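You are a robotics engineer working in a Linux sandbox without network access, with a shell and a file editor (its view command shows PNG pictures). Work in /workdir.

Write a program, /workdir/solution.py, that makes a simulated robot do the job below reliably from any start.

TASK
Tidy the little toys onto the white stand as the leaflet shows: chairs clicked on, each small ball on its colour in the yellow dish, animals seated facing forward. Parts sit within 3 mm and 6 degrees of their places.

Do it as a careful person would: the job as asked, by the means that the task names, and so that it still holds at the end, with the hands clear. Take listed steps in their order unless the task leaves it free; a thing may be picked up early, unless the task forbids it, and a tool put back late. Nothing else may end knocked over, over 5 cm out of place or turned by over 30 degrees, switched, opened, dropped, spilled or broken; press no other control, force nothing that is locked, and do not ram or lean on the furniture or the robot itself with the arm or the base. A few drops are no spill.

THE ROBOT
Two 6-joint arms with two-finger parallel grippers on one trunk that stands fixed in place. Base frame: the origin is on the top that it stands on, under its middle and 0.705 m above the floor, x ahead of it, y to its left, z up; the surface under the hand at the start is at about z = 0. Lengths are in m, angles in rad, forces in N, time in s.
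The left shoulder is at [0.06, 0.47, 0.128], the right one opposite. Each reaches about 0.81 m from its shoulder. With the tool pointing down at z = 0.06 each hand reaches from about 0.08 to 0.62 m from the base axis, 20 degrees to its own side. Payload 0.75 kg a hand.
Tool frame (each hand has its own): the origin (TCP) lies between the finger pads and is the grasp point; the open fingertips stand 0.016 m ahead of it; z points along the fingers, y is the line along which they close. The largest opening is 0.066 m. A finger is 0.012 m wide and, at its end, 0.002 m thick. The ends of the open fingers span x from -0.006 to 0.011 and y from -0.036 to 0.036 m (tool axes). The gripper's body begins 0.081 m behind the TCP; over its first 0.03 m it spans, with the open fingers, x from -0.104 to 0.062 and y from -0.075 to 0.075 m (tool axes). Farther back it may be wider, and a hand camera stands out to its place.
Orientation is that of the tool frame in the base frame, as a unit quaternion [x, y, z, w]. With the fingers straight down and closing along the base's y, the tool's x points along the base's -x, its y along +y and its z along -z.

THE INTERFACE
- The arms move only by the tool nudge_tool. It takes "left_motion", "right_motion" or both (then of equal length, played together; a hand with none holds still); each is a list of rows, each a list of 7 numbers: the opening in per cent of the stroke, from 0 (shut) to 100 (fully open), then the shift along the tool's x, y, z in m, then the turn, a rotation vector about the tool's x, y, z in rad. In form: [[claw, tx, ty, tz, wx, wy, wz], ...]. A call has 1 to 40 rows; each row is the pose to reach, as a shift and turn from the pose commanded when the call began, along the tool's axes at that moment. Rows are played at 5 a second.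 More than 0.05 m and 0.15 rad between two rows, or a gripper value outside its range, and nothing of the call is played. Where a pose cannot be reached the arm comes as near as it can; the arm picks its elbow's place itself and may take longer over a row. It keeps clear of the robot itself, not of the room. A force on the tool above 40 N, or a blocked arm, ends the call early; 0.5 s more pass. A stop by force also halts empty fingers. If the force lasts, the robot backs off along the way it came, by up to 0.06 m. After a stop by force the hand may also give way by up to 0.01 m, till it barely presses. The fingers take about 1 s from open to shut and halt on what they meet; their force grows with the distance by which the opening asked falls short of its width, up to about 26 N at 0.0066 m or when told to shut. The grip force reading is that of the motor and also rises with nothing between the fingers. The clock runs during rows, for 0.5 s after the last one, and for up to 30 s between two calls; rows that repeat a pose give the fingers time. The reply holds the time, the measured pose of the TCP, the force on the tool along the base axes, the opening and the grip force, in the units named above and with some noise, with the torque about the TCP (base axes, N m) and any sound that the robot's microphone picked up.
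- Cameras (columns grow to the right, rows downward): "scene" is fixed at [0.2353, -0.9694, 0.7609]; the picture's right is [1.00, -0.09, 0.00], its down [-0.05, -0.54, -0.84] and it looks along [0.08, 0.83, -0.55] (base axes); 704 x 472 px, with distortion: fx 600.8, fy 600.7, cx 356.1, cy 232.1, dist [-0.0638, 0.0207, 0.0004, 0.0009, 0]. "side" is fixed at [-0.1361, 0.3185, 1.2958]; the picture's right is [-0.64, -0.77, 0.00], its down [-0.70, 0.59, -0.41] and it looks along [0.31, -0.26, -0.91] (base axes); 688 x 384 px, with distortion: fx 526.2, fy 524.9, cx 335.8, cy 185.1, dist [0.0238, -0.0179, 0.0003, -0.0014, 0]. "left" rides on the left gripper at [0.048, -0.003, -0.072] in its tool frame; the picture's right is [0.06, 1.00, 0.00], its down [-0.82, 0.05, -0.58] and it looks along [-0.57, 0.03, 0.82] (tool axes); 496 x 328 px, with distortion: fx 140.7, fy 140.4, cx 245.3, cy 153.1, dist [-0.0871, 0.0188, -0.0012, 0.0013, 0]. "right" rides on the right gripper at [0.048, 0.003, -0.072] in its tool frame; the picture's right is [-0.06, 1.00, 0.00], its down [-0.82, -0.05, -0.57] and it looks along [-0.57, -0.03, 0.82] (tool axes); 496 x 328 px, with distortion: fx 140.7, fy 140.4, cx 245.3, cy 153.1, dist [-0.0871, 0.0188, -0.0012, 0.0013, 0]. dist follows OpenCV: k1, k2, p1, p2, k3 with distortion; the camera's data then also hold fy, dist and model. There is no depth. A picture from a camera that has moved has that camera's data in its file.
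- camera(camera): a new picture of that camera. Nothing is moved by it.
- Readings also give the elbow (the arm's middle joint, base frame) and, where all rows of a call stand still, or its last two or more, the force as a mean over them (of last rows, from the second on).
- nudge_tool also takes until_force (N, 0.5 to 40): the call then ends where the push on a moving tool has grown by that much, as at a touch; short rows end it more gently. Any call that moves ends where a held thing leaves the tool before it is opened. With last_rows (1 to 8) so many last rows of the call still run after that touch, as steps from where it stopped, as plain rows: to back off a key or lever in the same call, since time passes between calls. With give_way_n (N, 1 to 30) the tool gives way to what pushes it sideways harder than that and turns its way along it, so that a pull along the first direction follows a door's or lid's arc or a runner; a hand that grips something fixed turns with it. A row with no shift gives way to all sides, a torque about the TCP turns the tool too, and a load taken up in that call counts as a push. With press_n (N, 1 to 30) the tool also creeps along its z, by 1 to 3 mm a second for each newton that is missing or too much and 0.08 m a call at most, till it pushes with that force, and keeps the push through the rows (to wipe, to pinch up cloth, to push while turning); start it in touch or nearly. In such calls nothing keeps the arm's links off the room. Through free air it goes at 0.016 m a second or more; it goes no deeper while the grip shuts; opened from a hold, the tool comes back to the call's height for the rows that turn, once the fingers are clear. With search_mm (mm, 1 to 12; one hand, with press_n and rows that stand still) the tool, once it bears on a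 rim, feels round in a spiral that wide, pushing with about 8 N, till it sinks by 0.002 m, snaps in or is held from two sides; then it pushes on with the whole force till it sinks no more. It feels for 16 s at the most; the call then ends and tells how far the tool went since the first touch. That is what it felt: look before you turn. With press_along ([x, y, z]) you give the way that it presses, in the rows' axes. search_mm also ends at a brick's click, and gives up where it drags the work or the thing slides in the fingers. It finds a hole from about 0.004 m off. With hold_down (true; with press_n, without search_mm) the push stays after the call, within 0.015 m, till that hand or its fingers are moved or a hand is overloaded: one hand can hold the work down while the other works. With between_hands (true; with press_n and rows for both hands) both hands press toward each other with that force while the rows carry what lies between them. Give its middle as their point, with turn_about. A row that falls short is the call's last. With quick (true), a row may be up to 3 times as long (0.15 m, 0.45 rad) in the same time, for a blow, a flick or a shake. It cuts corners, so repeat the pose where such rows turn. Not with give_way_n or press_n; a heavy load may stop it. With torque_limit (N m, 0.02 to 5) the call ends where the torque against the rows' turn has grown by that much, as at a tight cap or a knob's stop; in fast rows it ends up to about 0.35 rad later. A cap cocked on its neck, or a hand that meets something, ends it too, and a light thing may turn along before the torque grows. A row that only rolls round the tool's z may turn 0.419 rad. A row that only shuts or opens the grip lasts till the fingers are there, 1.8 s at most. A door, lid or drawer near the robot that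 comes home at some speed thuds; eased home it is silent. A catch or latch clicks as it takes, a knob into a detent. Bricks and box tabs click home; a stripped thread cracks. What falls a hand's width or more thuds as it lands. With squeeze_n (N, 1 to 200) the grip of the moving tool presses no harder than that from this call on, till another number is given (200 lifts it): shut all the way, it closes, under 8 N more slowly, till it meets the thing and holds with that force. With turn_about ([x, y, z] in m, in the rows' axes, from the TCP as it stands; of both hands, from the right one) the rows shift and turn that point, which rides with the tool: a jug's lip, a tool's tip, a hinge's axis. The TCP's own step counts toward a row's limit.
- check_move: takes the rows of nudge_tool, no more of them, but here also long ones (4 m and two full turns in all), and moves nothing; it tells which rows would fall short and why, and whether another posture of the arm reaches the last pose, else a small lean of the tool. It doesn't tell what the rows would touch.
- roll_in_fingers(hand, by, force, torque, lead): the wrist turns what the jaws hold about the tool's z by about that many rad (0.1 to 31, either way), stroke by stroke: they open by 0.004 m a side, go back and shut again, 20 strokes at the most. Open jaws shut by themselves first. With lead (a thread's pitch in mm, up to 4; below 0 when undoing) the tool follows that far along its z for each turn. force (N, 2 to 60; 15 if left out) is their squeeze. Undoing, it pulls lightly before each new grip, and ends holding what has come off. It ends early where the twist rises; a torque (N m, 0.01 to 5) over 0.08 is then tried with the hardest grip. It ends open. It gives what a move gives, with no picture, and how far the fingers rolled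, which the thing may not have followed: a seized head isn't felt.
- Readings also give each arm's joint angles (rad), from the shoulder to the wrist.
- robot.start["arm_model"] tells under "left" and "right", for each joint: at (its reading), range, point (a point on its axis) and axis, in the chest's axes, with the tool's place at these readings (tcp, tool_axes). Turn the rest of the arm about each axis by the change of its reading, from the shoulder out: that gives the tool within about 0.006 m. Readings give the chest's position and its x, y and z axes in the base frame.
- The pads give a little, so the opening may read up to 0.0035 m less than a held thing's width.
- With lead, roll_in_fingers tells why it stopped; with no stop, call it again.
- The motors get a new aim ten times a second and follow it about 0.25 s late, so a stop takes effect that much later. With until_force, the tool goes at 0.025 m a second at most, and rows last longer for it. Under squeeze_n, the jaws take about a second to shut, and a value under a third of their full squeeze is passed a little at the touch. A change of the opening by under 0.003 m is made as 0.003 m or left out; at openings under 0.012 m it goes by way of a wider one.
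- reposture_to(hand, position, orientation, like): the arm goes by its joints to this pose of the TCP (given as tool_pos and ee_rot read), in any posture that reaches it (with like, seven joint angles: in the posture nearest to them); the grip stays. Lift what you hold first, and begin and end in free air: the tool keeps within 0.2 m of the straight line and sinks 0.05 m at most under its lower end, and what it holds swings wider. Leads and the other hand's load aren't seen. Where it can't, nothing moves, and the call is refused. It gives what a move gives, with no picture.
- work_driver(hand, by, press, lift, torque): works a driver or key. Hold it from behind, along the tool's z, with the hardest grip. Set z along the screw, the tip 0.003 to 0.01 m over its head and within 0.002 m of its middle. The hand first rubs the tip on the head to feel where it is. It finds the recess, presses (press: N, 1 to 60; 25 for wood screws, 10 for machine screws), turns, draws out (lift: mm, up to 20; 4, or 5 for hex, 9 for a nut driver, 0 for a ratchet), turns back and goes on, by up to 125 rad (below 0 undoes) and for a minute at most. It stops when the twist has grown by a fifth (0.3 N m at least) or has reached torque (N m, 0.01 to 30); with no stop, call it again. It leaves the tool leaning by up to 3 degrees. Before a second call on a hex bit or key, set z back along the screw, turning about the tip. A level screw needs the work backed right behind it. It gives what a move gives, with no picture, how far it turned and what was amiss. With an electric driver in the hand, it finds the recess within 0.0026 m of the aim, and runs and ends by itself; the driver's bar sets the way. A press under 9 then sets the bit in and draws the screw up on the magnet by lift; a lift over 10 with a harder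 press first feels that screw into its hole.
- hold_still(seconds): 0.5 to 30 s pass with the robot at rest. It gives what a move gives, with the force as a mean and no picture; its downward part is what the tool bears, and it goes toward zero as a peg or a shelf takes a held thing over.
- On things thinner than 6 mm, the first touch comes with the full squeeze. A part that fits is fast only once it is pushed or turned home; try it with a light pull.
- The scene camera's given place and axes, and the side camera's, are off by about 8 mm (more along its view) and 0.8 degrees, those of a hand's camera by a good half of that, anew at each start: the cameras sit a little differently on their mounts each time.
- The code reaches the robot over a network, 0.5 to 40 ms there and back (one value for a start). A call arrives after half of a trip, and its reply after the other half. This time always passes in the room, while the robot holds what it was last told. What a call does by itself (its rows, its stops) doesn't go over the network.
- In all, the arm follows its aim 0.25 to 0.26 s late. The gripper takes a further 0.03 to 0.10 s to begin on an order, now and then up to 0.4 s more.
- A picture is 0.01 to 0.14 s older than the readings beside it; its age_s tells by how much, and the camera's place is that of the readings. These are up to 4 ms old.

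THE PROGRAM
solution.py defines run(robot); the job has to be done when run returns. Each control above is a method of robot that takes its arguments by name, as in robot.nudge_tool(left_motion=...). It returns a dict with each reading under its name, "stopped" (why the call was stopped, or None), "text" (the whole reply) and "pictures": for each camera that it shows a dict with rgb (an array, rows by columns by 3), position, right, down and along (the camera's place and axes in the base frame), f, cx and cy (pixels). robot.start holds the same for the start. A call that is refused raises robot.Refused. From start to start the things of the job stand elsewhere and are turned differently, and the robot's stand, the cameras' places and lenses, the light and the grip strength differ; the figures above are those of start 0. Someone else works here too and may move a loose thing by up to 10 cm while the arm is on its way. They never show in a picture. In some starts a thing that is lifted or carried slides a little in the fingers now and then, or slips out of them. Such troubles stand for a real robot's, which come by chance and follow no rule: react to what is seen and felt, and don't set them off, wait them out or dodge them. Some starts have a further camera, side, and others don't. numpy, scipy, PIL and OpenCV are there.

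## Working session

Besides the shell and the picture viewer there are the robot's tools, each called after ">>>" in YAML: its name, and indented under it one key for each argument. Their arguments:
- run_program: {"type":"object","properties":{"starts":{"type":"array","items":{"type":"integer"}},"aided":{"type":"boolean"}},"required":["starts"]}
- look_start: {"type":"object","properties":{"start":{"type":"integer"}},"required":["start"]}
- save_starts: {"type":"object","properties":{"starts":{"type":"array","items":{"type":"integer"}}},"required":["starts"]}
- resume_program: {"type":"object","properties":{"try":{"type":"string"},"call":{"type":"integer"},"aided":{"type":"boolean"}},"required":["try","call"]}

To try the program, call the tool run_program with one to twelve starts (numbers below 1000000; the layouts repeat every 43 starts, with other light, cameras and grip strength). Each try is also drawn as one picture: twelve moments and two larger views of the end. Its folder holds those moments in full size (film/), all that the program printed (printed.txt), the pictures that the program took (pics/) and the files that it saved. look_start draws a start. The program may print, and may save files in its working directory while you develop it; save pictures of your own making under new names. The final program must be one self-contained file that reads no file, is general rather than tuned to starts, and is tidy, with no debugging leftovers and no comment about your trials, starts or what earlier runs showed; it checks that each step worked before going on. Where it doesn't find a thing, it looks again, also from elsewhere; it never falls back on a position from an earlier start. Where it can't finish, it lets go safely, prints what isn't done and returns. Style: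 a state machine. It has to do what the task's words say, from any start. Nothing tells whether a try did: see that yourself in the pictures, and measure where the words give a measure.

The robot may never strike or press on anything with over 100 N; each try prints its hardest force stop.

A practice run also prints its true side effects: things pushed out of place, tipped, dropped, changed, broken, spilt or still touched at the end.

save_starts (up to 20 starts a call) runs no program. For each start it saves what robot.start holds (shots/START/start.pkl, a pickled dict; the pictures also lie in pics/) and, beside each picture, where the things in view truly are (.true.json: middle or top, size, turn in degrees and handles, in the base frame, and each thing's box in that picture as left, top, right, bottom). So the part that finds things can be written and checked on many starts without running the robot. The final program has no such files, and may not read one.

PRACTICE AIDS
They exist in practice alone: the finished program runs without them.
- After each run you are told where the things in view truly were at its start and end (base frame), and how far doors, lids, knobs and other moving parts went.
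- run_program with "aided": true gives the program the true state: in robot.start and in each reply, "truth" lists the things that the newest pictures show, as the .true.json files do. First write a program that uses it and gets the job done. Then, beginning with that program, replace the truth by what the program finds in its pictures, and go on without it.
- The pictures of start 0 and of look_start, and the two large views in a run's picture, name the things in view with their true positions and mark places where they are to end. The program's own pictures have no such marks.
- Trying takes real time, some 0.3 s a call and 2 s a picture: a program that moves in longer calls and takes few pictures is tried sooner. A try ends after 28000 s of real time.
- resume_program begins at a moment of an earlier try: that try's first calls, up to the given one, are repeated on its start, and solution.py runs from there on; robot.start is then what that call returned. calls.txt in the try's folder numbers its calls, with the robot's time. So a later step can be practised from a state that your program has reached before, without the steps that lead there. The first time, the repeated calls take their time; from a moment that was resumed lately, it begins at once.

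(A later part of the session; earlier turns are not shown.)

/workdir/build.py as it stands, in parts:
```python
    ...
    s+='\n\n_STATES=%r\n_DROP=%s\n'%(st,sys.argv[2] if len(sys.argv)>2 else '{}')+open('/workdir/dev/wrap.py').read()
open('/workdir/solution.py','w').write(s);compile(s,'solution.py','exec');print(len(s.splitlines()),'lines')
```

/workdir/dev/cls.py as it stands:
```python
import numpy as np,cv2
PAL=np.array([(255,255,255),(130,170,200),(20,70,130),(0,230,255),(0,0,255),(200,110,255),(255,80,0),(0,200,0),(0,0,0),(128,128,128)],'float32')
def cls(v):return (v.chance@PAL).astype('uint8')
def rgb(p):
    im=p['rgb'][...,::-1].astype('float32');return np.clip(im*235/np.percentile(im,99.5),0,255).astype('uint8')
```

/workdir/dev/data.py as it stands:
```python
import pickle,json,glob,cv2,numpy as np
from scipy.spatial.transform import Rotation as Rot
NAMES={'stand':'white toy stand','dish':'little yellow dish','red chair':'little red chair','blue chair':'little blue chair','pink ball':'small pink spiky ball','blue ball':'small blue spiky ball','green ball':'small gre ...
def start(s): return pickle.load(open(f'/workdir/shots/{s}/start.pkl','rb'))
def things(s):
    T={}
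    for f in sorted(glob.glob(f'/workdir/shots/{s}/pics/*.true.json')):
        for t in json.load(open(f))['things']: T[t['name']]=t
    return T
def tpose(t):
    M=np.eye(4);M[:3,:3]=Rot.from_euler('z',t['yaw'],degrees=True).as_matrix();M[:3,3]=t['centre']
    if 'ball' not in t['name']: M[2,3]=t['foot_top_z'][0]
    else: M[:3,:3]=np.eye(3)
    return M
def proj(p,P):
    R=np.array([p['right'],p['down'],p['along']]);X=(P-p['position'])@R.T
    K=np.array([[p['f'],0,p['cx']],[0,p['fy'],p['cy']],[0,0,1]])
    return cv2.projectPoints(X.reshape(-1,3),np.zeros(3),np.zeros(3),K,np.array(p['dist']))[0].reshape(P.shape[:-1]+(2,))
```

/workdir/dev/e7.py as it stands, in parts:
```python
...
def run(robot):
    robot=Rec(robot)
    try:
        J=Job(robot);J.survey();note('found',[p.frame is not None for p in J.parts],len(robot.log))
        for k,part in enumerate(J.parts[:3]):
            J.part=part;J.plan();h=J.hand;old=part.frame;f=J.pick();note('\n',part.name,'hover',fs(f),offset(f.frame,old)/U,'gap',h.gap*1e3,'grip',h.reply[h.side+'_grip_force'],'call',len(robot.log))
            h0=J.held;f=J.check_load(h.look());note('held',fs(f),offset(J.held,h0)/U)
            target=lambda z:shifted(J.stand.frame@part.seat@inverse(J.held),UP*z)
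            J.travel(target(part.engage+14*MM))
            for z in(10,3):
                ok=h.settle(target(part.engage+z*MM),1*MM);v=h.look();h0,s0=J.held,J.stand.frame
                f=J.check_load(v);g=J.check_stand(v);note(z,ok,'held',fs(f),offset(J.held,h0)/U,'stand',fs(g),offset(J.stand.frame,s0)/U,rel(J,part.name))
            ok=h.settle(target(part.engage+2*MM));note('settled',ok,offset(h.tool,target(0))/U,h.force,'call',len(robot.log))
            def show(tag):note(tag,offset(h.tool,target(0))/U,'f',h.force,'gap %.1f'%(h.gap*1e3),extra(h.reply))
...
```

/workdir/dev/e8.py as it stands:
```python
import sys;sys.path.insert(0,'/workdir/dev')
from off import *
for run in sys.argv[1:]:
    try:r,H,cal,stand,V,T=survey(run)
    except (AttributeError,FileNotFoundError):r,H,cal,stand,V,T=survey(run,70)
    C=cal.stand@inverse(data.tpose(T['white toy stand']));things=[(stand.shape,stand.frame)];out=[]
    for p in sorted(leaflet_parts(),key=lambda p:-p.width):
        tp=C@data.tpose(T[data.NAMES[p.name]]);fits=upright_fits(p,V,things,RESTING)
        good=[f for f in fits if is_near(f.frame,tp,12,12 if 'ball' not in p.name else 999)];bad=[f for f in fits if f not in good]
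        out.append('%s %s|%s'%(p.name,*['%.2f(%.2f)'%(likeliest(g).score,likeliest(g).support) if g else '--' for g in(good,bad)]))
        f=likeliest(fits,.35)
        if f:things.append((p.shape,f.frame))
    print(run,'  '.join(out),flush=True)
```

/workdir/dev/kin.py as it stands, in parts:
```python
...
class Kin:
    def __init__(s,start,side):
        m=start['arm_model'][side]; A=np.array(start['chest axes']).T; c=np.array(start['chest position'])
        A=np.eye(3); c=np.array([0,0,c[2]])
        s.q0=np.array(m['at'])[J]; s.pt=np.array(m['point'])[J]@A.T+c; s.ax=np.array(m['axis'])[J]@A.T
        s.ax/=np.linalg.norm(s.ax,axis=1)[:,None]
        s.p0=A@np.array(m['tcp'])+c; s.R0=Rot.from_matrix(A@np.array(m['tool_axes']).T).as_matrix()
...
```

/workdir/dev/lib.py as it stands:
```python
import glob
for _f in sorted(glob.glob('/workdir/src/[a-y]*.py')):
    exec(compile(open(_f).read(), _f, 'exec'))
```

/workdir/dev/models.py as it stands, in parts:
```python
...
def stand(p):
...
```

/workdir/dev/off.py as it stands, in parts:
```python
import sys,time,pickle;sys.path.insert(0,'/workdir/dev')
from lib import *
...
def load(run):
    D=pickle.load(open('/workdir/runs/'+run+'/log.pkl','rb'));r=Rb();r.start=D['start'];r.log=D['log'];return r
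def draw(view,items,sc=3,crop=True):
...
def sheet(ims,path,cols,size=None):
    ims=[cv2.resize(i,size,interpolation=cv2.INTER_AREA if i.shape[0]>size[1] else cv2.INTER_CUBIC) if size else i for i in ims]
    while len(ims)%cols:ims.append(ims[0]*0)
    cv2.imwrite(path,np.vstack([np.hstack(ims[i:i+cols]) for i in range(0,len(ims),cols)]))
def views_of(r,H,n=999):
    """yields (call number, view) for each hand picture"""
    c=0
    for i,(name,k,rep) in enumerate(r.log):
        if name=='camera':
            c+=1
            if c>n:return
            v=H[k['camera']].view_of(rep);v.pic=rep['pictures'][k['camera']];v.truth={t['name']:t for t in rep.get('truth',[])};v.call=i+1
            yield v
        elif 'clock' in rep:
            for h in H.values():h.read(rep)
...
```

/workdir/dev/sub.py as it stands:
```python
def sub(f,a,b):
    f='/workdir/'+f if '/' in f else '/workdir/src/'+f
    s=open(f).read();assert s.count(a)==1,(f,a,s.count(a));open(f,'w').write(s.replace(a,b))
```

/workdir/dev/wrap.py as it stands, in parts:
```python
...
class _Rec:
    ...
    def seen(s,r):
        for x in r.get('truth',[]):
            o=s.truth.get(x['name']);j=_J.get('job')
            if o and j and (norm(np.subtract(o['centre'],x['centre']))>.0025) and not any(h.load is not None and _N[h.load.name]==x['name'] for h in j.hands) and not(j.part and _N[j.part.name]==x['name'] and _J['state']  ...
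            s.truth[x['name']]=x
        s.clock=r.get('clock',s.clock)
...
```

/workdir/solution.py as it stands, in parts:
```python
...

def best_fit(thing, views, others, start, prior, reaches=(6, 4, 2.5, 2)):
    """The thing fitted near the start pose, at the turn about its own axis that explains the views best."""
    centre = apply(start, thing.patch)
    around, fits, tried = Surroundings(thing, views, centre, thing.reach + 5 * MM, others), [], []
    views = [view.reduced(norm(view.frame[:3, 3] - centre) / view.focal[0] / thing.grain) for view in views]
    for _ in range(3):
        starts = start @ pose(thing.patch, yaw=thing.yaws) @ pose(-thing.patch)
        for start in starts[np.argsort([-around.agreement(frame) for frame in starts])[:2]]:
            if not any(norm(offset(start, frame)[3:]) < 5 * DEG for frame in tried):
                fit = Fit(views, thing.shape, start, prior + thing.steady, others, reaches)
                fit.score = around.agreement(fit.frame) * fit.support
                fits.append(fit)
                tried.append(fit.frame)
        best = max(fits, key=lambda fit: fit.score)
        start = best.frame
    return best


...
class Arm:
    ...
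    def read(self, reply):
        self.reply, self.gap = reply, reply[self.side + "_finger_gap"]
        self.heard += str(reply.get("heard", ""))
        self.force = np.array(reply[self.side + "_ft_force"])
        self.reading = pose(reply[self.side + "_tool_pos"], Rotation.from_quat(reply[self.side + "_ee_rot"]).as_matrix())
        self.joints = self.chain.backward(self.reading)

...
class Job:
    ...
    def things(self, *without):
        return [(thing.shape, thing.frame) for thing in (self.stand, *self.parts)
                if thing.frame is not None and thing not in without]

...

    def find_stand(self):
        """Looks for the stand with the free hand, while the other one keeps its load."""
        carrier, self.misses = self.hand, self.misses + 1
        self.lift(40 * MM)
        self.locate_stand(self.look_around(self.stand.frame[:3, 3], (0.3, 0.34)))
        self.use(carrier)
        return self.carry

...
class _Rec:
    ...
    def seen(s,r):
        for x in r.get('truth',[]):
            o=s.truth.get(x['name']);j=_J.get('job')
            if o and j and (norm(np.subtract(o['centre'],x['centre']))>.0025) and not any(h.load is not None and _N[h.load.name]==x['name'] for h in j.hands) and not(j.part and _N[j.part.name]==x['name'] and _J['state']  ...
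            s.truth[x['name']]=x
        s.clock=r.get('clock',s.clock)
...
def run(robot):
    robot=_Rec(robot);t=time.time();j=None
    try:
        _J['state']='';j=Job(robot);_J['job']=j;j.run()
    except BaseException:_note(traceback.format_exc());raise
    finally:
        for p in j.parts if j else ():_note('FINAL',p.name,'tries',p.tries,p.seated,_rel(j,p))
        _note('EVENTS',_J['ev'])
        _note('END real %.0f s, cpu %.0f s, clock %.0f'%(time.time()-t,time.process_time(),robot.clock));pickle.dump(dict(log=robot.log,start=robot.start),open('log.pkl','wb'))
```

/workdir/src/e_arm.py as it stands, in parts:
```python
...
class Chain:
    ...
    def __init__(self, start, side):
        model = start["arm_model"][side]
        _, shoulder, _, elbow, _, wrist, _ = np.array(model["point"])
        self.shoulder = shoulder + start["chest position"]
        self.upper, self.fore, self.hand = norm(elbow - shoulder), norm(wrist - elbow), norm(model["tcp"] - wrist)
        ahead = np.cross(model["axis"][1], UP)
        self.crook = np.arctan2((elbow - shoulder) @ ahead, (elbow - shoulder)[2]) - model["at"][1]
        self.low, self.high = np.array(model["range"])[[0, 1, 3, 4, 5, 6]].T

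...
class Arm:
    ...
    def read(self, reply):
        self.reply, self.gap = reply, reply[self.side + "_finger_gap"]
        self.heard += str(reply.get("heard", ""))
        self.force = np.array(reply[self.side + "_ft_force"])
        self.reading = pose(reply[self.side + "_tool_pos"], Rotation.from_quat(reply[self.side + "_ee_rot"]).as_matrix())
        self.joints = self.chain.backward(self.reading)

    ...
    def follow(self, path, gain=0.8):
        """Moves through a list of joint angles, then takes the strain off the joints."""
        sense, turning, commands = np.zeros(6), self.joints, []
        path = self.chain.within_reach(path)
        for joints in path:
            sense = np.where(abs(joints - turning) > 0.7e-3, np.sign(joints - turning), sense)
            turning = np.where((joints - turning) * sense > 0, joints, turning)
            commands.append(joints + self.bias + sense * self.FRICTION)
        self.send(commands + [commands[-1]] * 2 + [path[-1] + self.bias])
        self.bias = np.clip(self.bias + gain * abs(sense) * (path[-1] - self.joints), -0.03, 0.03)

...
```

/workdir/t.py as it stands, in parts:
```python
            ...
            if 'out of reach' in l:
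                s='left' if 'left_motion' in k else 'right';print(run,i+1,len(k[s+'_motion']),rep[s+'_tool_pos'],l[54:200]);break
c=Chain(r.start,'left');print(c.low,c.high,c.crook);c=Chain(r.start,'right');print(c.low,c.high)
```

View /workdir/runs/019_start5/film.png

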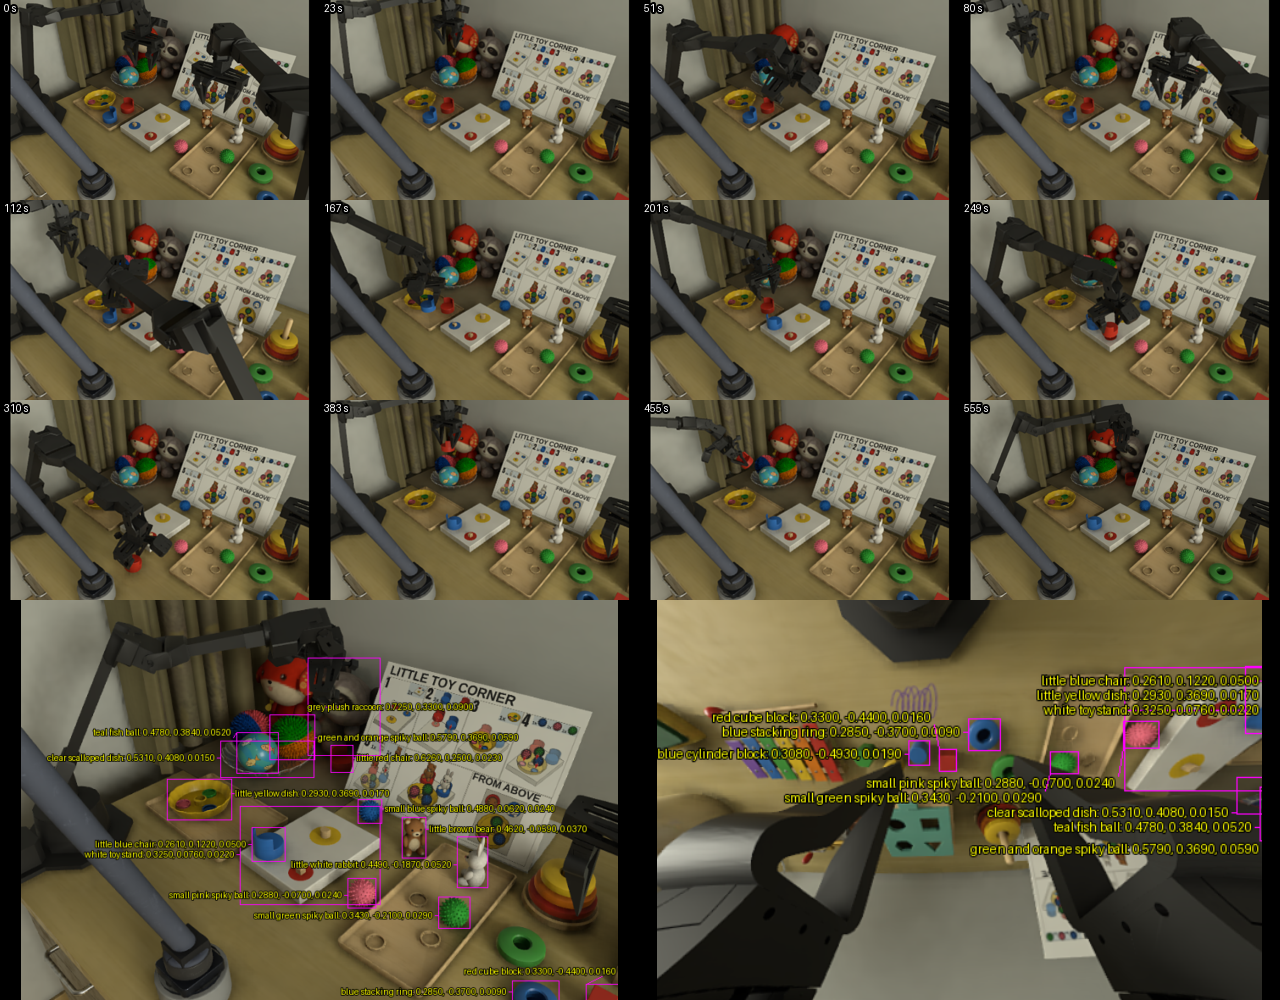

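```bash
cd /workdir && cat > dev/show.py <<'E'
import sys;sys.path.insert(0,'/workdir/dev')
from off import *
def show(run,a,b):
    r=load(run)
    for i in range(a-1,b):
        n,k,rep=r.log[i]
        if n=='camera':print(i+1,'camera',k['camera']);continue
        s='left' if 'left_motion' in k or k.get('hand')=='left' else 'right'
        extra=[l[:230] for l in rep['text'].split('\n') if not l.split(':')[0].replace('left_','').replace('right_','') in('clock','tool_pos','ee_rot','ft_force','moment','finger_gap','grip_force','joint angles','elbow','chest position','chest axes','mean force') and 'joints allow' not in l]
        rows=k.get(s+'_motion',[[0]])
        print(i+1,n[:5],s,len(rows),'claw %.0f'%rows[-1][0],rep['clock'],rep[s+'_tool_pos'],'gap',rep[s+'_finger_gap'],rep[s+'_grip_force'],'F',rep[s+'_ft_force'],*extra)
def pics(run,calls,path='v/p.png',cols=3):
    r=load(run);ims=[]
    for c in calls:
        n,k,rep=r.log[c-1];im=rgb(rep['pictures'][k['camera']]).copy();cv2.putText(im,str(c),(5,20),0,.6,(0,255,255),2);ims.append(im)
    sheet(ims,'/workdir/'+path,cols)
if __name__=='__main__':
    if sys.argv[2]=='p':pics(sys.argv[1],[int(x) for x in sys.argv[3:]])
    else:show(sys.argv[1],int(sys.argv[2]),int(sys.argv[3]))
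E
sed -i "s/x\['centre'\],x\['yaw'\],x\['tilt'\])/x['centre'],x.get('yaw'),x.get('tilt'))/" dev/wrap.py
python dev/show.py 019_start5 138 150; python dev/show.py 019_start5 p 82 85 92 141 148 151
```

```text
138 nudge left 7 claw 0 299.4 [0.2619, 0.0412, 0.0843] gap 0.054 31.2 F [2.3, -5.0, 0.8]
139 camera left
140 nudge left 17 claw 0 304.0 [0.1468, 0.0087, 0.0846] gap 0.054 31.8 F [0.0, -2.6, -0.5]
141 camera left
142 nudge left 14 claw 0 307.6 [0.1493, 0.0076, 0.0464] gap 0.054 32.4 F [0.2, -4.0, -0.2]
143 nudge left 9 claw 0 309.9 [0.148, 0.0061, 0.037] gap 0.054 32.1 F [0.8, -4.9, 2.6]
144 nudge left 2 claw 0 310.8 [0.1481, 0.006, 0.037] gap 0.054 32.3 F [-0.7, 2.9, -1.6]
145 nudge left 7 claw 100 313.0 [0.1482, 0.0058, 0.0373] gap 0.0659 0.0 F [0.3, 0.5, -1.8]
146 nudge left 10 claw 100 315.5 [0.1493, 0.0068, 0.0887] gap 0.0659 0.0 F [0.0, -1.9, -1.0]
147 nudge left 5 claw 100 317.2 [0.1504, 0.0064, 0.0832] gap 0.0659 0.2 F [0.7, -2.4, 0.2]
148 camera left
149 nudge left 10 claw 100 320.1 [0.1506, 0.0075, 0.1322] gap 0.0659 0.0 F [-0.7, 4.0, -2.8]
150 nudge left 30 claw 100 326.7 [0.2211, 0.427, 0.2518] gap 0.0659 0.0 F [-0.7, -0.7, 0.0]Traceback (most recent call last):
  File "/workdir/dev/show.py", line 18, in <module>
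    if sys.argv[2]=='p':pics(sys.argv[1],[int(x) for x in sys.argv[3:]])
                        ~~~~^^^^^^^^^^^^^^^^^^^^^^^^^^^^^^^^^^^^^^^^^^^^
  File "/workdir/dev/show.py", line 15, in pics
    n,k,rep=r.log[c-1];im=rgb(rep['pictures'][k['camera']]).copy();cv2.putText(im,str(c),(5,20),0,.6,(0,255,255),2);ims.append(im)
                                              ~^^^^^^^^^^
KeyError: 'camera'
```

View /workdir/v/p.png

```text
The path /workdir/v/p.png does not exist. Please provide a valid path.
```

```bash
cd /workdir && python - <<'E'
import sys;sys.path.insert(0,'dev')
from sub import sub
sub('dev/show.py','''        n,k,rep=r.log[c-1];im''','''        while r.log[c-1][0]!='camera':c+=1
        n,k,rep=r.log[c-1];im''')
E
python dev/show.py 019_start5 p 82 85 91 141 148 151
```

```text
(no output)
```

View /workdir/v/p.png

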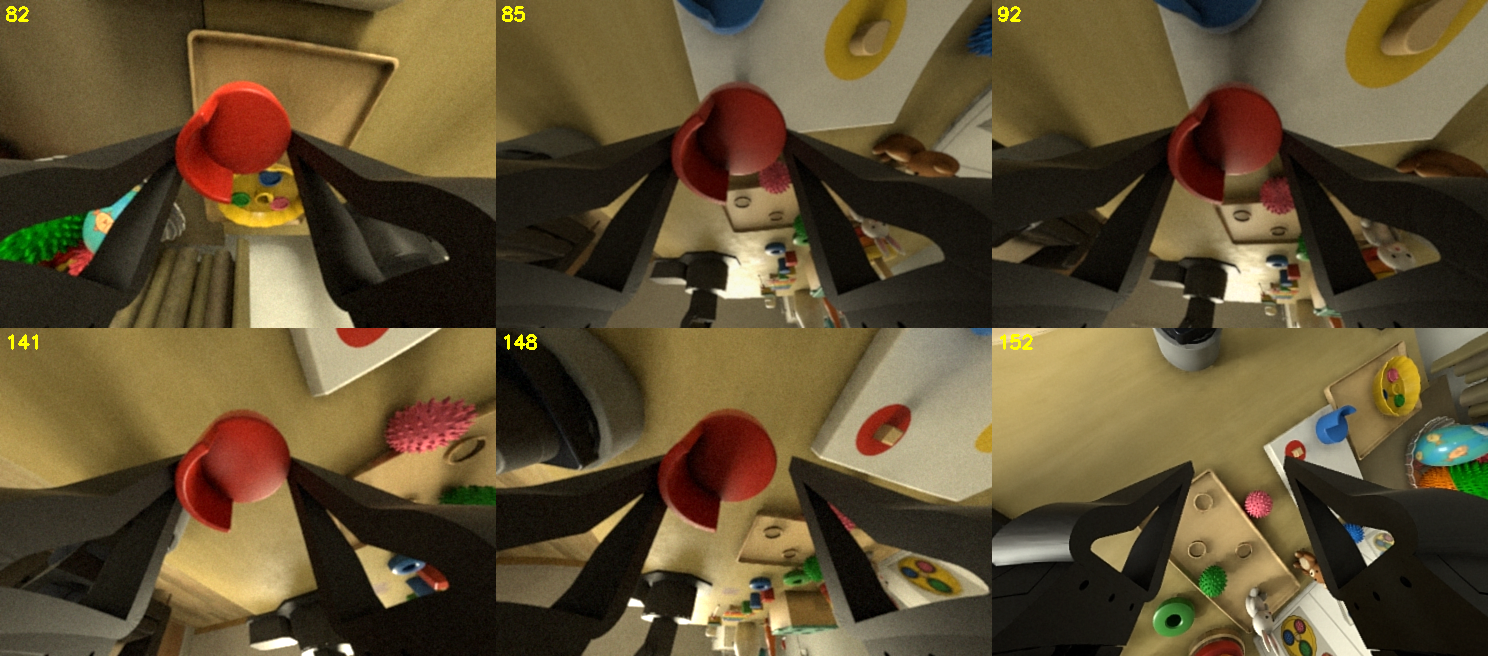

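```bash
cd /workdir && sec(){ awk -v a="$2" -v b="$3" '$0~a{f=1} $0~b{f=0} f' runs/$1/notes.txt | grep -v "settle True" | cut -c1-175 | sed 's/  */ /g;s/\[ /[/g'; }; echo == 1; sec 019_start1 "PLAN dish" "PLAN blue ball"; echo == 3;  sec 019_start3 "PLAN red chair" "PLAN blue ball" | grep -v "^ fit.*array" 
```

```text
== 1
PLAN dish left call 97 t 261
 grip lean 0 head 130 stopover None
APPROACH dish left call 97 t 261
 fit dish sc 0.83 sup 0.94 n 395 [-0.1 0.5 0.5 -0.8 0.3 -0.1] 
 fit dish sc 0.84 sup 0.93 n 386 [0.1 -0.4 -0.1 -0.1 -0. 0.2] 
 fit dish sc 0.84 sup 0.92 n 342 [0.1 0.5 0.1 0.2 0. -0.1] 
GRASP dish left call 105 t 279
 gap 25.8
CARRY dish left call 107 t 284
 fit dish sc 0.82 sup 0.89 n 317 [-0.2 -0.2 -0.2 0.1 0.1 0.1] 
 call 109 HEARD None STOPPED stopped in row 19 (left hand): the held thing left the tool; the commanded pose is now the measured one
RECOVER dish left call 109 t 290
CARRY dish left call 110 t 291
LET_GO dish left call 110 t 291
FIND dish left call 112 t 296
 fit dish sc 0.68 sup 0.78 n 772 (array([342.3, 307.1, 11.4]), 4) 
 fit dish sc 0.72 sup 0.83 n 822 (array([342.5, 307.1, 11.4]), 7) 
 fit dish sc 0.72 sup 0.83 n 822 (array([342.4, 307.1, 11.4]), 7) 
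 fit dish sc 0.72 sup 0.83 n 821 (array([342.5, 307.1, 11.4]), 7) 
 fit dish sc 0.61 sup 0.85 n 272 (array([336.5, 305.9, 57.5]), 172) 
 fit dish sc 0.61 sup 0.83 n 268 (array([336.5, 305.9, 57.5]), 172) 
 fit dish sc 0.61 sup 0.84 n 266 (array([336.5, 305.9, 57.5]), 172) 
 fit dish sc 0.36 sup 0.65 n 15 (array([559.3, -520.3, 29.1]), 171) 
 found at [342.5 307.1 11.4] tilt 7 {'centre': [0.337, 0.304, 0.023], 'yaw': -133.0, 'tilt': 6}
PLAN dish left call 121 t 327
 grip lean 0 head -40 stopover None
APPROACH dish left call 121 t 327
 fit dish sc 0.70 sup 0.81 n 332 [0. -0.2 0.3 -0.8 0. -0.1] 
 fit dish sc 0.69 sup 0.80 n 355 [0.3 0.1 -0.1 -0.2 0.2 -0. ] 
 fit dish sc 0.69 sup 0.77 n 328 [-0.4 0.1 0.2 -0. 0.1 -0. ] 
GRASP dish left call 130 t 374
 gap 26.2
CARRY dish left call 132 t 379
 fit dish sc 0.67 sup 0.76 n 311 [0.2 -0.5 0. -0.5 0.3 0. ] 
LOWER dish left call 135 t 391
 fit dish sc 0.79 sup 0.85 n 349 [-0. -0.1 -0. -0.4 -0.3 0.2] EST [-0.8 1.5 33.1 0.3 0.1 -0.2] TRUE [-1.4 0.8 31.6] yaw 0 tilt 1
 settle False 5 [-1.9 -0. -0.3 0.2 0.5 0.2]
 fit dish sc 0.79 sup 0.84 n 347 [0. 0. 0. 0. 0.1 0.1] EST [-0.2 2. 20.6 0.5 -0.1 0.3] TRUE [-0.5 1.9 19.6] yaw 0 tilt 1
 settle False 5 [-2.5 -2.7 -1.5 0.2 0. -0.2]
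PRESS dish left call 148 t 407
 push from [-2.5 -2.7 20.3 0.2 0. -0.2] to [-1.8 -3.5 17.7 -1.2 -0.7 -0.6] f [-4.9 1.8 9.5]
RETRY dish left call 149 t 410
CARRY dish left call 150 t 412
 fit dish sc 0.82 sup 0.89 n 384 [1.2 1.6 0.6 8.9 -6.5 4.3] 
LOWER dish left call 152 t 415
 fit dish sc 0.80 sup 0.85 n 363 [-0. -0. -0. -0.1 -0.1 -0.1] EST [1.6 0.8 35.7 0. -0.2 -0.4] TRUE [2.6 1.1 34.6] yaw 0 tilt 0
 fit dish sc 0.80 sup 0.85 n 365 [0. -0. 0. -0. 0. 0.] EST [-0.2 -0.4 20.6 -0.1 0.2 -0.1] TRUE [0.7 -0. 19.6] yaw 1 tilt 0
 settle False 5 [0.2 -0.3 0.8 0.1 0.1 0. ]
PRESS dish left call 161 t 426
 push from [0.2 -0.3 22.6 0.1 0.1 0. ] to [0.2 -0.8 3.9 -0.2 0.1 -0.2] f [5.8 -4.6 10.7]
RELEASE dish left call 162 t 429
 fit dish sc 0.84 sup 0.93 n 429 EST [-0.4 -0.1 0.1 0.2 0. 0.7] TRUE [0.7 -0. -0.4] yaw 1 tilt 0
== 3
PLAN red chair left call 88 t 235
 grip lean 0 head -110 stopover None
APPROACH red chair left call 88 t 235
 fit red chair sc 0.73 sup 0.86 n 92 [0.2 1.5 -0. 0.1 0.1 0.3] 
 fit red chair sc 0.69 sup 0.80 n 91 [0. -0.1 0.4 0.1 -0. 0.1] 
 fit red chair sc 0.61 sup 0.74 n 106 [0.6 0.2 -1.3 -0.8 0.3 -15.1] 
PLAN red chair left call 95 t 246
 grip lean 0 head -70 stopover None
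APPROACH red chair left call 95 t 246
 fit red chair sc 0.81 sup 0.90 n 104 [-0.9 -0.7 1.2 0.4 -0.2 15.2] 
PLAN red chair left call 98 t 251
 grip lean 0 head 90 stopover None
APPROACH red chair left call 98 t 251
 fit red chair sc 0.70 sup 0.80 n 107 [0.6 -1.2 -0.4 0.3 -0.3 0. ] 
 fit red chair sc 0.68 sup 0.79 n 119 [-0.1 -0.3 -0.3 -0. -0.1 -0.3] 
 fit red chair sc 0.64 sup 0.76 n 132 [0.1 -0.3 0.5 -0. -0. 0.2] 
GRASP red chair left call 107 t 270
 gap 54.6
CARRY red chair left call 109 t 276
 fit red chair sc 0.71 sup 0.85 n 146 [0.1 -0.1 -0.1 0.8 -0.3 -1.4] 
LOWER red chair left call 111 t 282
 fit red chair sc 0.79 sup 0.91 n 184 [-0.1 -0.1 -0.2 -0.6 -0.4 0.9] EST [0.8 -1.6 43.6 -0.2 0. 1. ] TRUE [3.9 -2.7 43.6] yaw 1 tilt 1
 stand True [-0.3 -1.9 -0.2 -0. -0. -0. ]
 settle False 5 [-0.3 0.6 0.1 0.3 -0.5 0.3]
 fit red chair sc 0.78 sup 0.91 n 179 [0. -0.1 0.1 -0.1 0.4 0.1] EST [0.7 0.2 16.4 -0.1 -0.2 0.4] TRUE [1.9 -0.7 16.6] yaw 1 tilt 0
PRESS red chair left call 122 t 296
 call 123 HEARD snap STOPPED None
 push from [0.1 0.1 18. 0.1 -0.2 0.1] to [-0.7 -0.5 3.4 -0.1 0.1 -0. ] f [3.8 -7.3 7.6]
RELEASE red chair left call 123 t 298
 fit red chair sc 0.71 sup 0.81 n 104 EST [-0.2 0.8 -0.9 0.7 -0.4 -0.1] TRUE [0.8 0.3 -0.4] yaw 0 tilt 0
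FIND dish left call 127 t 304
 call 154 REACH ["left hand out of reach, approached as far as the arm can: row 12 (row 12: the arm would meet the robot's body; short by 0.001 m and 0.087 rad)"]
RECOVER dish left call 154 t 367
 REFUSED reposture_to it found no way there; nothing moved
FIND dish left call 155 t 369
 found at [266.7 409.7 5.2] tilt 0 {'centre': [0.267, 0.409, 0.017], 'yaw': -66.0, 'tilt': 0}
PLAN dish left call 184 t 441
 grip lean 0 head 130 stopover None
APPROACH dish left call 184 t 441
 MOVED 185 little yellow dish [0.267, 0.409, 0.017] [0.269, 0.347, 0.017] -65.0 0
 MOVED 186 little yellow dish [0.269, 0.347, 0.017] [0.27, 0.33, 0.017] -64.0 0
 fit dish sc 0.07 sup 0.23 n 31 [-0.2 2. 3.3 -0.3 -0.6 164. ] 
FIND dish left call 188 t 473
 found at [270.5 330.8 4.8] tilt 1 {'centre': [0.27, 0.33, 0.017], 'yaw': -64.0, 'tilt': 0}
PLAN dish left call 195 t 497
 grip lean 0 head -110 stopover None
APPROACH dish left call 195 t 497
 fit dish sc 0.74 sup 0.85 n 327 [0.1 -0.5 1.1 -0.2 0.5 -0.4] 
 fit dish sc 0.75 sup 0.85 n 325 [-0.2 -0.1 0.3 -0. 0. -0.1] 
 fit dish sc 0.74 sup 0.82 n 267 [-0.1 -0.1 -0.1 -0.1 -0. -0.1] 
GRASP dish left call 201 t 522
 gap 25.7
CARRY dish left call 203 t 528
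 fit dish sc 0.69 sup 0.77 n 248 [-0.3 -0.4 -0.3 -0.2 0. 0.3] 
LOWER dish left call 205 t 537
 fit dish sc 0.72 sup 0.77 n 242 [-0.2 -0.3 -0.1 -0. -0.1 -0.2] EST [2.4 2.5 32.3 0.9 -0.9 -0.2] TRUE [1.6 2. 30.6] yaw 0 tilt 1
 fit dish sc 0.71 sup 0.75 n 238 [0.1 0. -0.1 0.2 -0.2 -0.1] EST [0.1 -0.1 21.2 0. -0.6 -0.2] TRUE [-0.3 -0. 20.6] yaw -1 tilt 0
PRESS dish left call 211 t 544
 push from [0.1 -0.5 21.2 0.8 0. -0.2] to [0.4 -0.4 3.3 -0.2 -0.3 0. ] f [2.9 -1.4 5.3]
RELEASE dish left call 212 t 547
 fit dish sc 0.74 sup 0.82 n 335 EST [-0.6 -0.2 -0.5 -0.2 0.2 -0.7] TRUE [-0.3 -0. -0.4] yaw -1 tilt 0
```

```bash
cd /workdir && cat > dev/sec.sh <<'E'
awk -v a="$2" -v b="$3" '$0~a{f=1} $0~b{f=0} f' /workdir/runs/$1/notes.txt | grep -v "settle True" | grep -v "^   fit.*array" | cut -c1-175 | sed 's/  */ /g;s/\[ /[/g;s/ call [0-9]* t [0-9]*//'
E
echo == 7; bash dev/sec.sh 019_start7 "PLAN rabbit" "PLAN bear" | grep -v "^APPROACH\|^GRASP\|^CARRY\|^LOWER\|^PRESS\| gap"; python dev/show.py 019_start3 153 155; python dev/e8.py 019_start3 019_start15 019_start27
```

```text
== 7
PLAN rabbit right
 grip lean 18 head 130 stopover [135. 0. 0.]
 fit rabbit sc 0.72 sup 0.86 n 102 [-1.1 -0.3 2.5 0.2 -0.3 0.1] 
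 fit rabbit sc 0.70 sup 0.86 n 116 [-0.2 0. -0.4 0. -0.2 0. ] 
 fit rabbit sc 0.73 sup 0.87 n 166 [0.1 -0.4 -0.4 -0. -0.2 -0.2] 
 fit rabbit sc 0.67 sup 0.85 n 152 [-0.3 -0. 0. 0.2 -0.3 -0. ] 
 to stopover [135. 0. 0.]
 fit rabbit sc 0.68 sup 0.87 n 159 [-0.2 -0.3 -0.2 -0.1 0.1 -0.3] EST [1.1 -257.1 13.3 0.3 0.8 -90.2] TRUE [3.4 -257.5 12.6] yaw -89 tilt 1
 push from [0.5 0.7 15. 0.3 -0.3 0.1] to [0.3 1.2 3.4 0.5 0.3 -0. ] f [0.5 0.6 0.3]
RELEASE rabbit right
PLAN rabbit right
 grip lean 18 head -110 stopover None
 fit rabbit sc 0.74 sup 0.87 n 81 [-0.3 0.9 0.9 -0.1 -0.1 -1.7] 
 fit rabbit sc 0.66 sup 0.78 n 82 [0. 0.2 -0.5 0. -0. 1.6] 
 fit rabbit sc 0.72 sup 0.80 n 121 [0.4 0.3 -0. -0.3 -0.3 0.4] 
 settle False 3 [0.1 -0.3 -0.2 0.6 0.5 0.2]
 fit rabbit sc 0.66 sup 0.75 n 96 [-0.3 0.4 -0.4 0.4 0.1 -1.4] 
 fit rabbit sc 0.72 sup 0.86 n 112 [0.4 -0.1 0.6 -0. -0.4 1.2] EST [0.1 -1.3 60.5 -0.4 -0. 1.2] TRUE [-0.1 -0.5 59.6] yaw 2 tilt 0
 fit rabbit sc 0.71 sup 0.83 n 101 [0.1 -0. 0.2 -0.1 0.1 -0.4] EST [-0.3 -0.2 7.6 -0.3 0. -0.3] TRUE [-1.1 -0.5 6.6] yaw 1 tilt 0
 fit rabbit sc 0.72 sup 0.83 n 99 [0. 0.1 0.2 0. 0. 0.1] EST [0. -0.7 4.7 -0.4 0.3 0. ] TRUE [-1.1 -0.5 3.6] yaw 1 tilt 0
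 push from [-0.3 -0.5 3.1 0.4 0.7 -0.1] to [0.2 -1.1 2.7 -0.4 -0.4 -0.1] f [2. -3.3 0.9]
RELEASE rabbit left
 fit rabbit sc 0.55 sup 0.64 n 35 EST [1.9 1. -0. -0.4 0.4 34.4] TRUE [0.9 0.5 -0.4] yaw 1 tilt 0
PLAN rabbit left
 grip lean 18 head 110 stopover None
 fit rabbit sc 0.68 sup 0.82 n 158 [-0.8 -0.5 -0.8 -0.7 -0.4 -34.7] 
PLAN rabbit right
 grip lean 18 head -110 stopover None
 fit rabbit sc 0.78 sup 0.89 n 67 [0.4 0.8 2.1 0.2 -0.2 1.4] 
 fit rabbit sc 0.75 sup 0.87 n 75 [-0.2 0.3 -0.2 0. -0. -0.6] 
 fit rabbit sc 0.74 sup 0.84 n 86 [-0.3 0.1 -0.2 0.2 -0. -0.3] 
 settle False 3 [0. -0.4 0.8 -0.3 -0.2 0. ]
 fit rabbit sc 0.68 sup 0.83 n 106 [-0.1 0.6 -0.2 1. 0. 0.2] 
 fit rabbit sc 0.65 sup 0.80 n 105 [0.1 -0. -0.1 0. -0.1 -0.1] EST [-0.1 -1.5 62.5 0. 0. -0.3] TRUE [-0.1 -1.5 61.6] yaw 0 tilt 0
 fit rabbit sc 0.67 sup 0.79 n 89 [0.1 -0. 0.3 -0.1 -0. -0. ] EST [0.1 -0.4 7.7 -0.6 0.1 -0. ] TRUE [-0.1 -0.5 6.6] yaw 0 tilt 1
 fit rabbit sc 0.68 sup 0.81 n 95 [0.1 -0.1 -0. -0. -0.1 -0. ] EST [-0.2 -0.6 3.3 -0.6 0.3 -0. ] TRUE [-1.1 -0.5 2.6] yaw 0 tilt 1
 push from [0.1 0. 3.3 0.4 0.7 -0.1] to [0.5 -0.6 2.2 -0.2 -0.2 0. ] f [1.5 -2.8 1.1]
RELEASE rabbit left
 fit rabbit sc 0.49 sup 0.57 n 33 EST [-0.3 0.7 -0. -0. -0.2 -31.7] TRUE [-0.1 0.5 -0.4] yaw 1 tilt 0
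PLAN rabbit left
 grip lean 18 head 70 stopover None
 fit rabbit sc 0.64 sup 0.82 n 152 [-0.6 0.1 1.3 0. 0.1 32.1] 
PLAN rabbit left
 grip lean 18 head -110 stopover None
 fit rabbit sc 0.74 sup 0.88 n 57 [0.4 -0.7 0.8 -0. -0.2 0.1] 
 fit rabbit sc 0.74 sup 0.86 n 70 [-0.4 0. -0.4 -0.1 0. 0.1] 
 fit rabbit sc 0.76 sup 0.87 n 93 [-0.1 0. -0.5 0.2 0.1 -0.6] 
 fit rabbit sc 0.68 sup 0.82 n 109 [-0.7 1.1 -0.4 1.2 -0. 0.7] 
 fit rabbit sc 0.68 sup 0.84 n 113 [-0.1 0.1 -0.1 0.1 0.1 -0. ] EST [1. 0.7 61. 0. -0.2 0.1] TRUE [0.9 1.5 59.6] yaw 0 tilt 0
 fit rabbit sc 0.69 sup 0.82 n 93 [0.2 -0.2 0.1 -0.2 -0.1 -0.3] EST [0. 0.1 8.7 0.1 -0.1 -0.2] TRUE [-0.1 0.5 7.6] yaw 0 tilt 0
 fit rabbit sc 0.71 sup 0.84 n 100 [-0. 0.1 -0.1 0.1 0. -0. ] EST [0.7 0.3 4.5 -0.1 -0.3 -0.1] TRUE [-0.1 -0.5 3.6] yaw 1 tilt 1
 settle False 5 [0.1 0.1 -1. -0.1 0. 0.1]
 push from [0.1 0.1 2. -0.1 0. 0.1] to [0.3 -0.2 2.1 -0.2 -0.3 -0.3] f [-1.3 2.2 0.4]
RELEASE rabbit left
 fit rabbit sc 0.72 sup 0.86 n 51 EST [-0.5 0.4 0.1 0.1 -0. 0.1] TRUE [-1.1 0.5 -0.4] yaw 1 tilt 0
153 camera left
154 nudge left 34 claw 100 366.7 [0.1616, 0.4552, 0.1793] gap 0.0657 0.0 F [0.5, 4.0, 3.7] left hand out of reach, approached as far as the arm can: row 12 (row 12: the arm would meet the robot's body; short by 0.001 m and 0.087 rad)
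155 nudge left 9 claw 100 369.1 [0.161, 0.4539, 0.2168] gap 0.0657 0.0 F [1.5, -1.6, -3.3]
019_start3 dish --|0.26(0.48)  blue chair 0.83(0.90)|0.31(0.47)  red chair 0.74(0.83)|0.13(0.43)  blue ball 0.68(0.76)|0.25(0.37)  pink ball 0.65(0.76)|0.08(0.26)  green ball 0.73(0.82)|0.31(0.40)  rabbit 0.52(0.69)|0.23(0.34)  bear 0.66(0.76)|0.16(0.33)
019_start15 dish --|0.24(0.44)  blue chair 0.86(0.93)|0.42(0.56)  red chair 0.78(0.86)|0.20(0.53)  blue ball 0.77(0.85)|0.36(0.46)  pink ball 0.77(0.87)|0.09(0.38)  green ball 0.76(0.86)|0.28(0.47)  rabbit --|0.26(0.52)  bear 0.61(0.76)|0.18(0.40)
019_start27 dish 0.66(0.84)|0.07(0.20)  blue chair 0.78(0.88)|0.27(0.47)  red chair 0.80(0.87)|0.13(0.38)  blue ball 0.79(0.87)|0.24(0.38)  pink ball 0.73(0.84)|0.07(0.39)  green ball 0.78(0.89)|0.31(0.41)  rabbit 0.63(0.78)|0.22(0.32)  bear 0.59(0.75)|0.13(0.32)
```

```bash
cd /workdir && cat > dev/replay.py <<'E'
"""Replays a try's log through its own program; saves the cases of all fits, and the settle traces."""
import sys,os,pickle,tempfile,numpy as np
run=sys.argv[1];d='/workdir/runs/'+run;D=pickle.load(open(d+'/log.pkl','rb'))
src=open(d+'/solution.py').read().replace("pickle.dump(dict(log=robot.log,start=robot.start),open('log.pkl','wb'))","pass").replace("x['yaw'],x['tilt'])","x.get('yaw'))")
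os.chdir(tempfile.mkdtemp());G={'__name__':'x'};exec(compile(src,'s','exec'),G)
class End(BaseException):pass
class Mock:
    class Refused(Exception):pass
    start=D['start'];i=0
    def __getattr__(s,n):
        def f(**k):
            if s.i>=len(D['log']):raise End
            if D['log'][s.i][0]!=n:
                if n=='reposture_to':raise s.Refused('x')
                print('diverged at',s.i);raise End
            s.i+=1;return D['log'][s.i-1][2]
        return f
M=Mock();C=[];S=[];J=G['_J']
vo=G['Hand'].view_of
def view_of(s,r):
    v=vo(s,r);v.call=M.i;v.gap=s.gap;v.truth=dict(J['job'].robot.truth);return v
G['Hand'].view_of=view_of
def names(j,others):return [([t.name for t in(j.stand,*j.parts) if t.shape is sh][0],fr) for sh,fr in others]
def vs(views):return [dict(call=v.call,side=v.hand.side,frame=v.frame,gap=v.gap,mount=v.hand.mount,tool=v.tool) for v in views]
bf=G['best_fit']
def best_fit(thing,views,others,start,prior,*a,**k):
    f=bf(thing,views,others,start,prior,*a,**k);j=J['job']
    if J['state'] not in('survey','find','find_stand') and thing.name!='stand':
        C.append(dict(run=run,state=J['state'],name=thing.name,views=vs(views),others=names(j,others),start=start,prior=[n for n in('RESTING','IN_HAND','SEATED') if G[n] is prior][0],frame=f.frame,score=f.score,support=f.support,stand=j.stand.frame,truth=views[-1].truth))
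    return f
G['best_fit']=best_fit
ss=G['Job'].sees_stand
def sees(j,views):
    o=j.stand.frame;oth=names(j,j.things(j.stand));r=ss(j,views)
    C.append(dict(run=run,state=J['state'],name='stand',views=vs(views),others=oth,start=o,frame=j.stand.frame,ok=r,truth=views[-1].truth));return r
G['Job'].sees_stand=sees
se=G['Arm'].settle;fo=G['Arm'].follow;cur=[]
def settle(s,t,*a):
    cur.append(dict(run=run,state=J['state'],name=J['job'].part.name,side=s.side,target=t,steps=[],call=M.i));r=se(s,t,*a);c=cur.pop();c['ok']=r;c['end']=G['offset'](t,s.tool);S.append(c);return r
def follow(s,path,*a):
    e=dict(joints=s.joints,goal=path[-1],bias=s.bias,n=len(path),miss=G['offset'](cur[-1]['target'],s.tool)) if cur else None
    r=fo(s,path,*a)
    if cur:cur[-1]['steps'].append(dict(e,got=s.joints,force=s.force))
    return r
G['Arm'].settle=settle;G['Arm'].follow=follow
try:G['run'](M)
except End:pass
pickle.dump(dict(cases=C,settles=S),open(d+'/cases.pkl','wb'));print(run,len(C),len(S),M.i,len(D['log']))
E
ls -d runs/019_* | xargs -n1 basename | OMP_NUM_THREADS=1 OPENBLAS_NUM_THREADS=1 xargs -P2 -n1 python dev/replay.py
```

```text
All toys are in place.
019_start11 114 33 343 343
All toys are in place.
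019_start1 105 32 322 322
All toys are in place.
019_start2 114 35 342 342
All toys are in place.
019_start15 105 30 379 379
All toys are in place.
019_start23 101 30 305 305
All toys are in place.
019_start27 143 43 426 426
All toys are in place.
019_start3 148 43 469 469
All toys are in place.
019_start30 119 34 344 344
All toys are in place.
019_start39 114 33 325 325
All toys are in place.
019_start4 96 29 290 290
019_start5 36 12 221 221
All toys are in place.
019_start7 127 38 366 366
```

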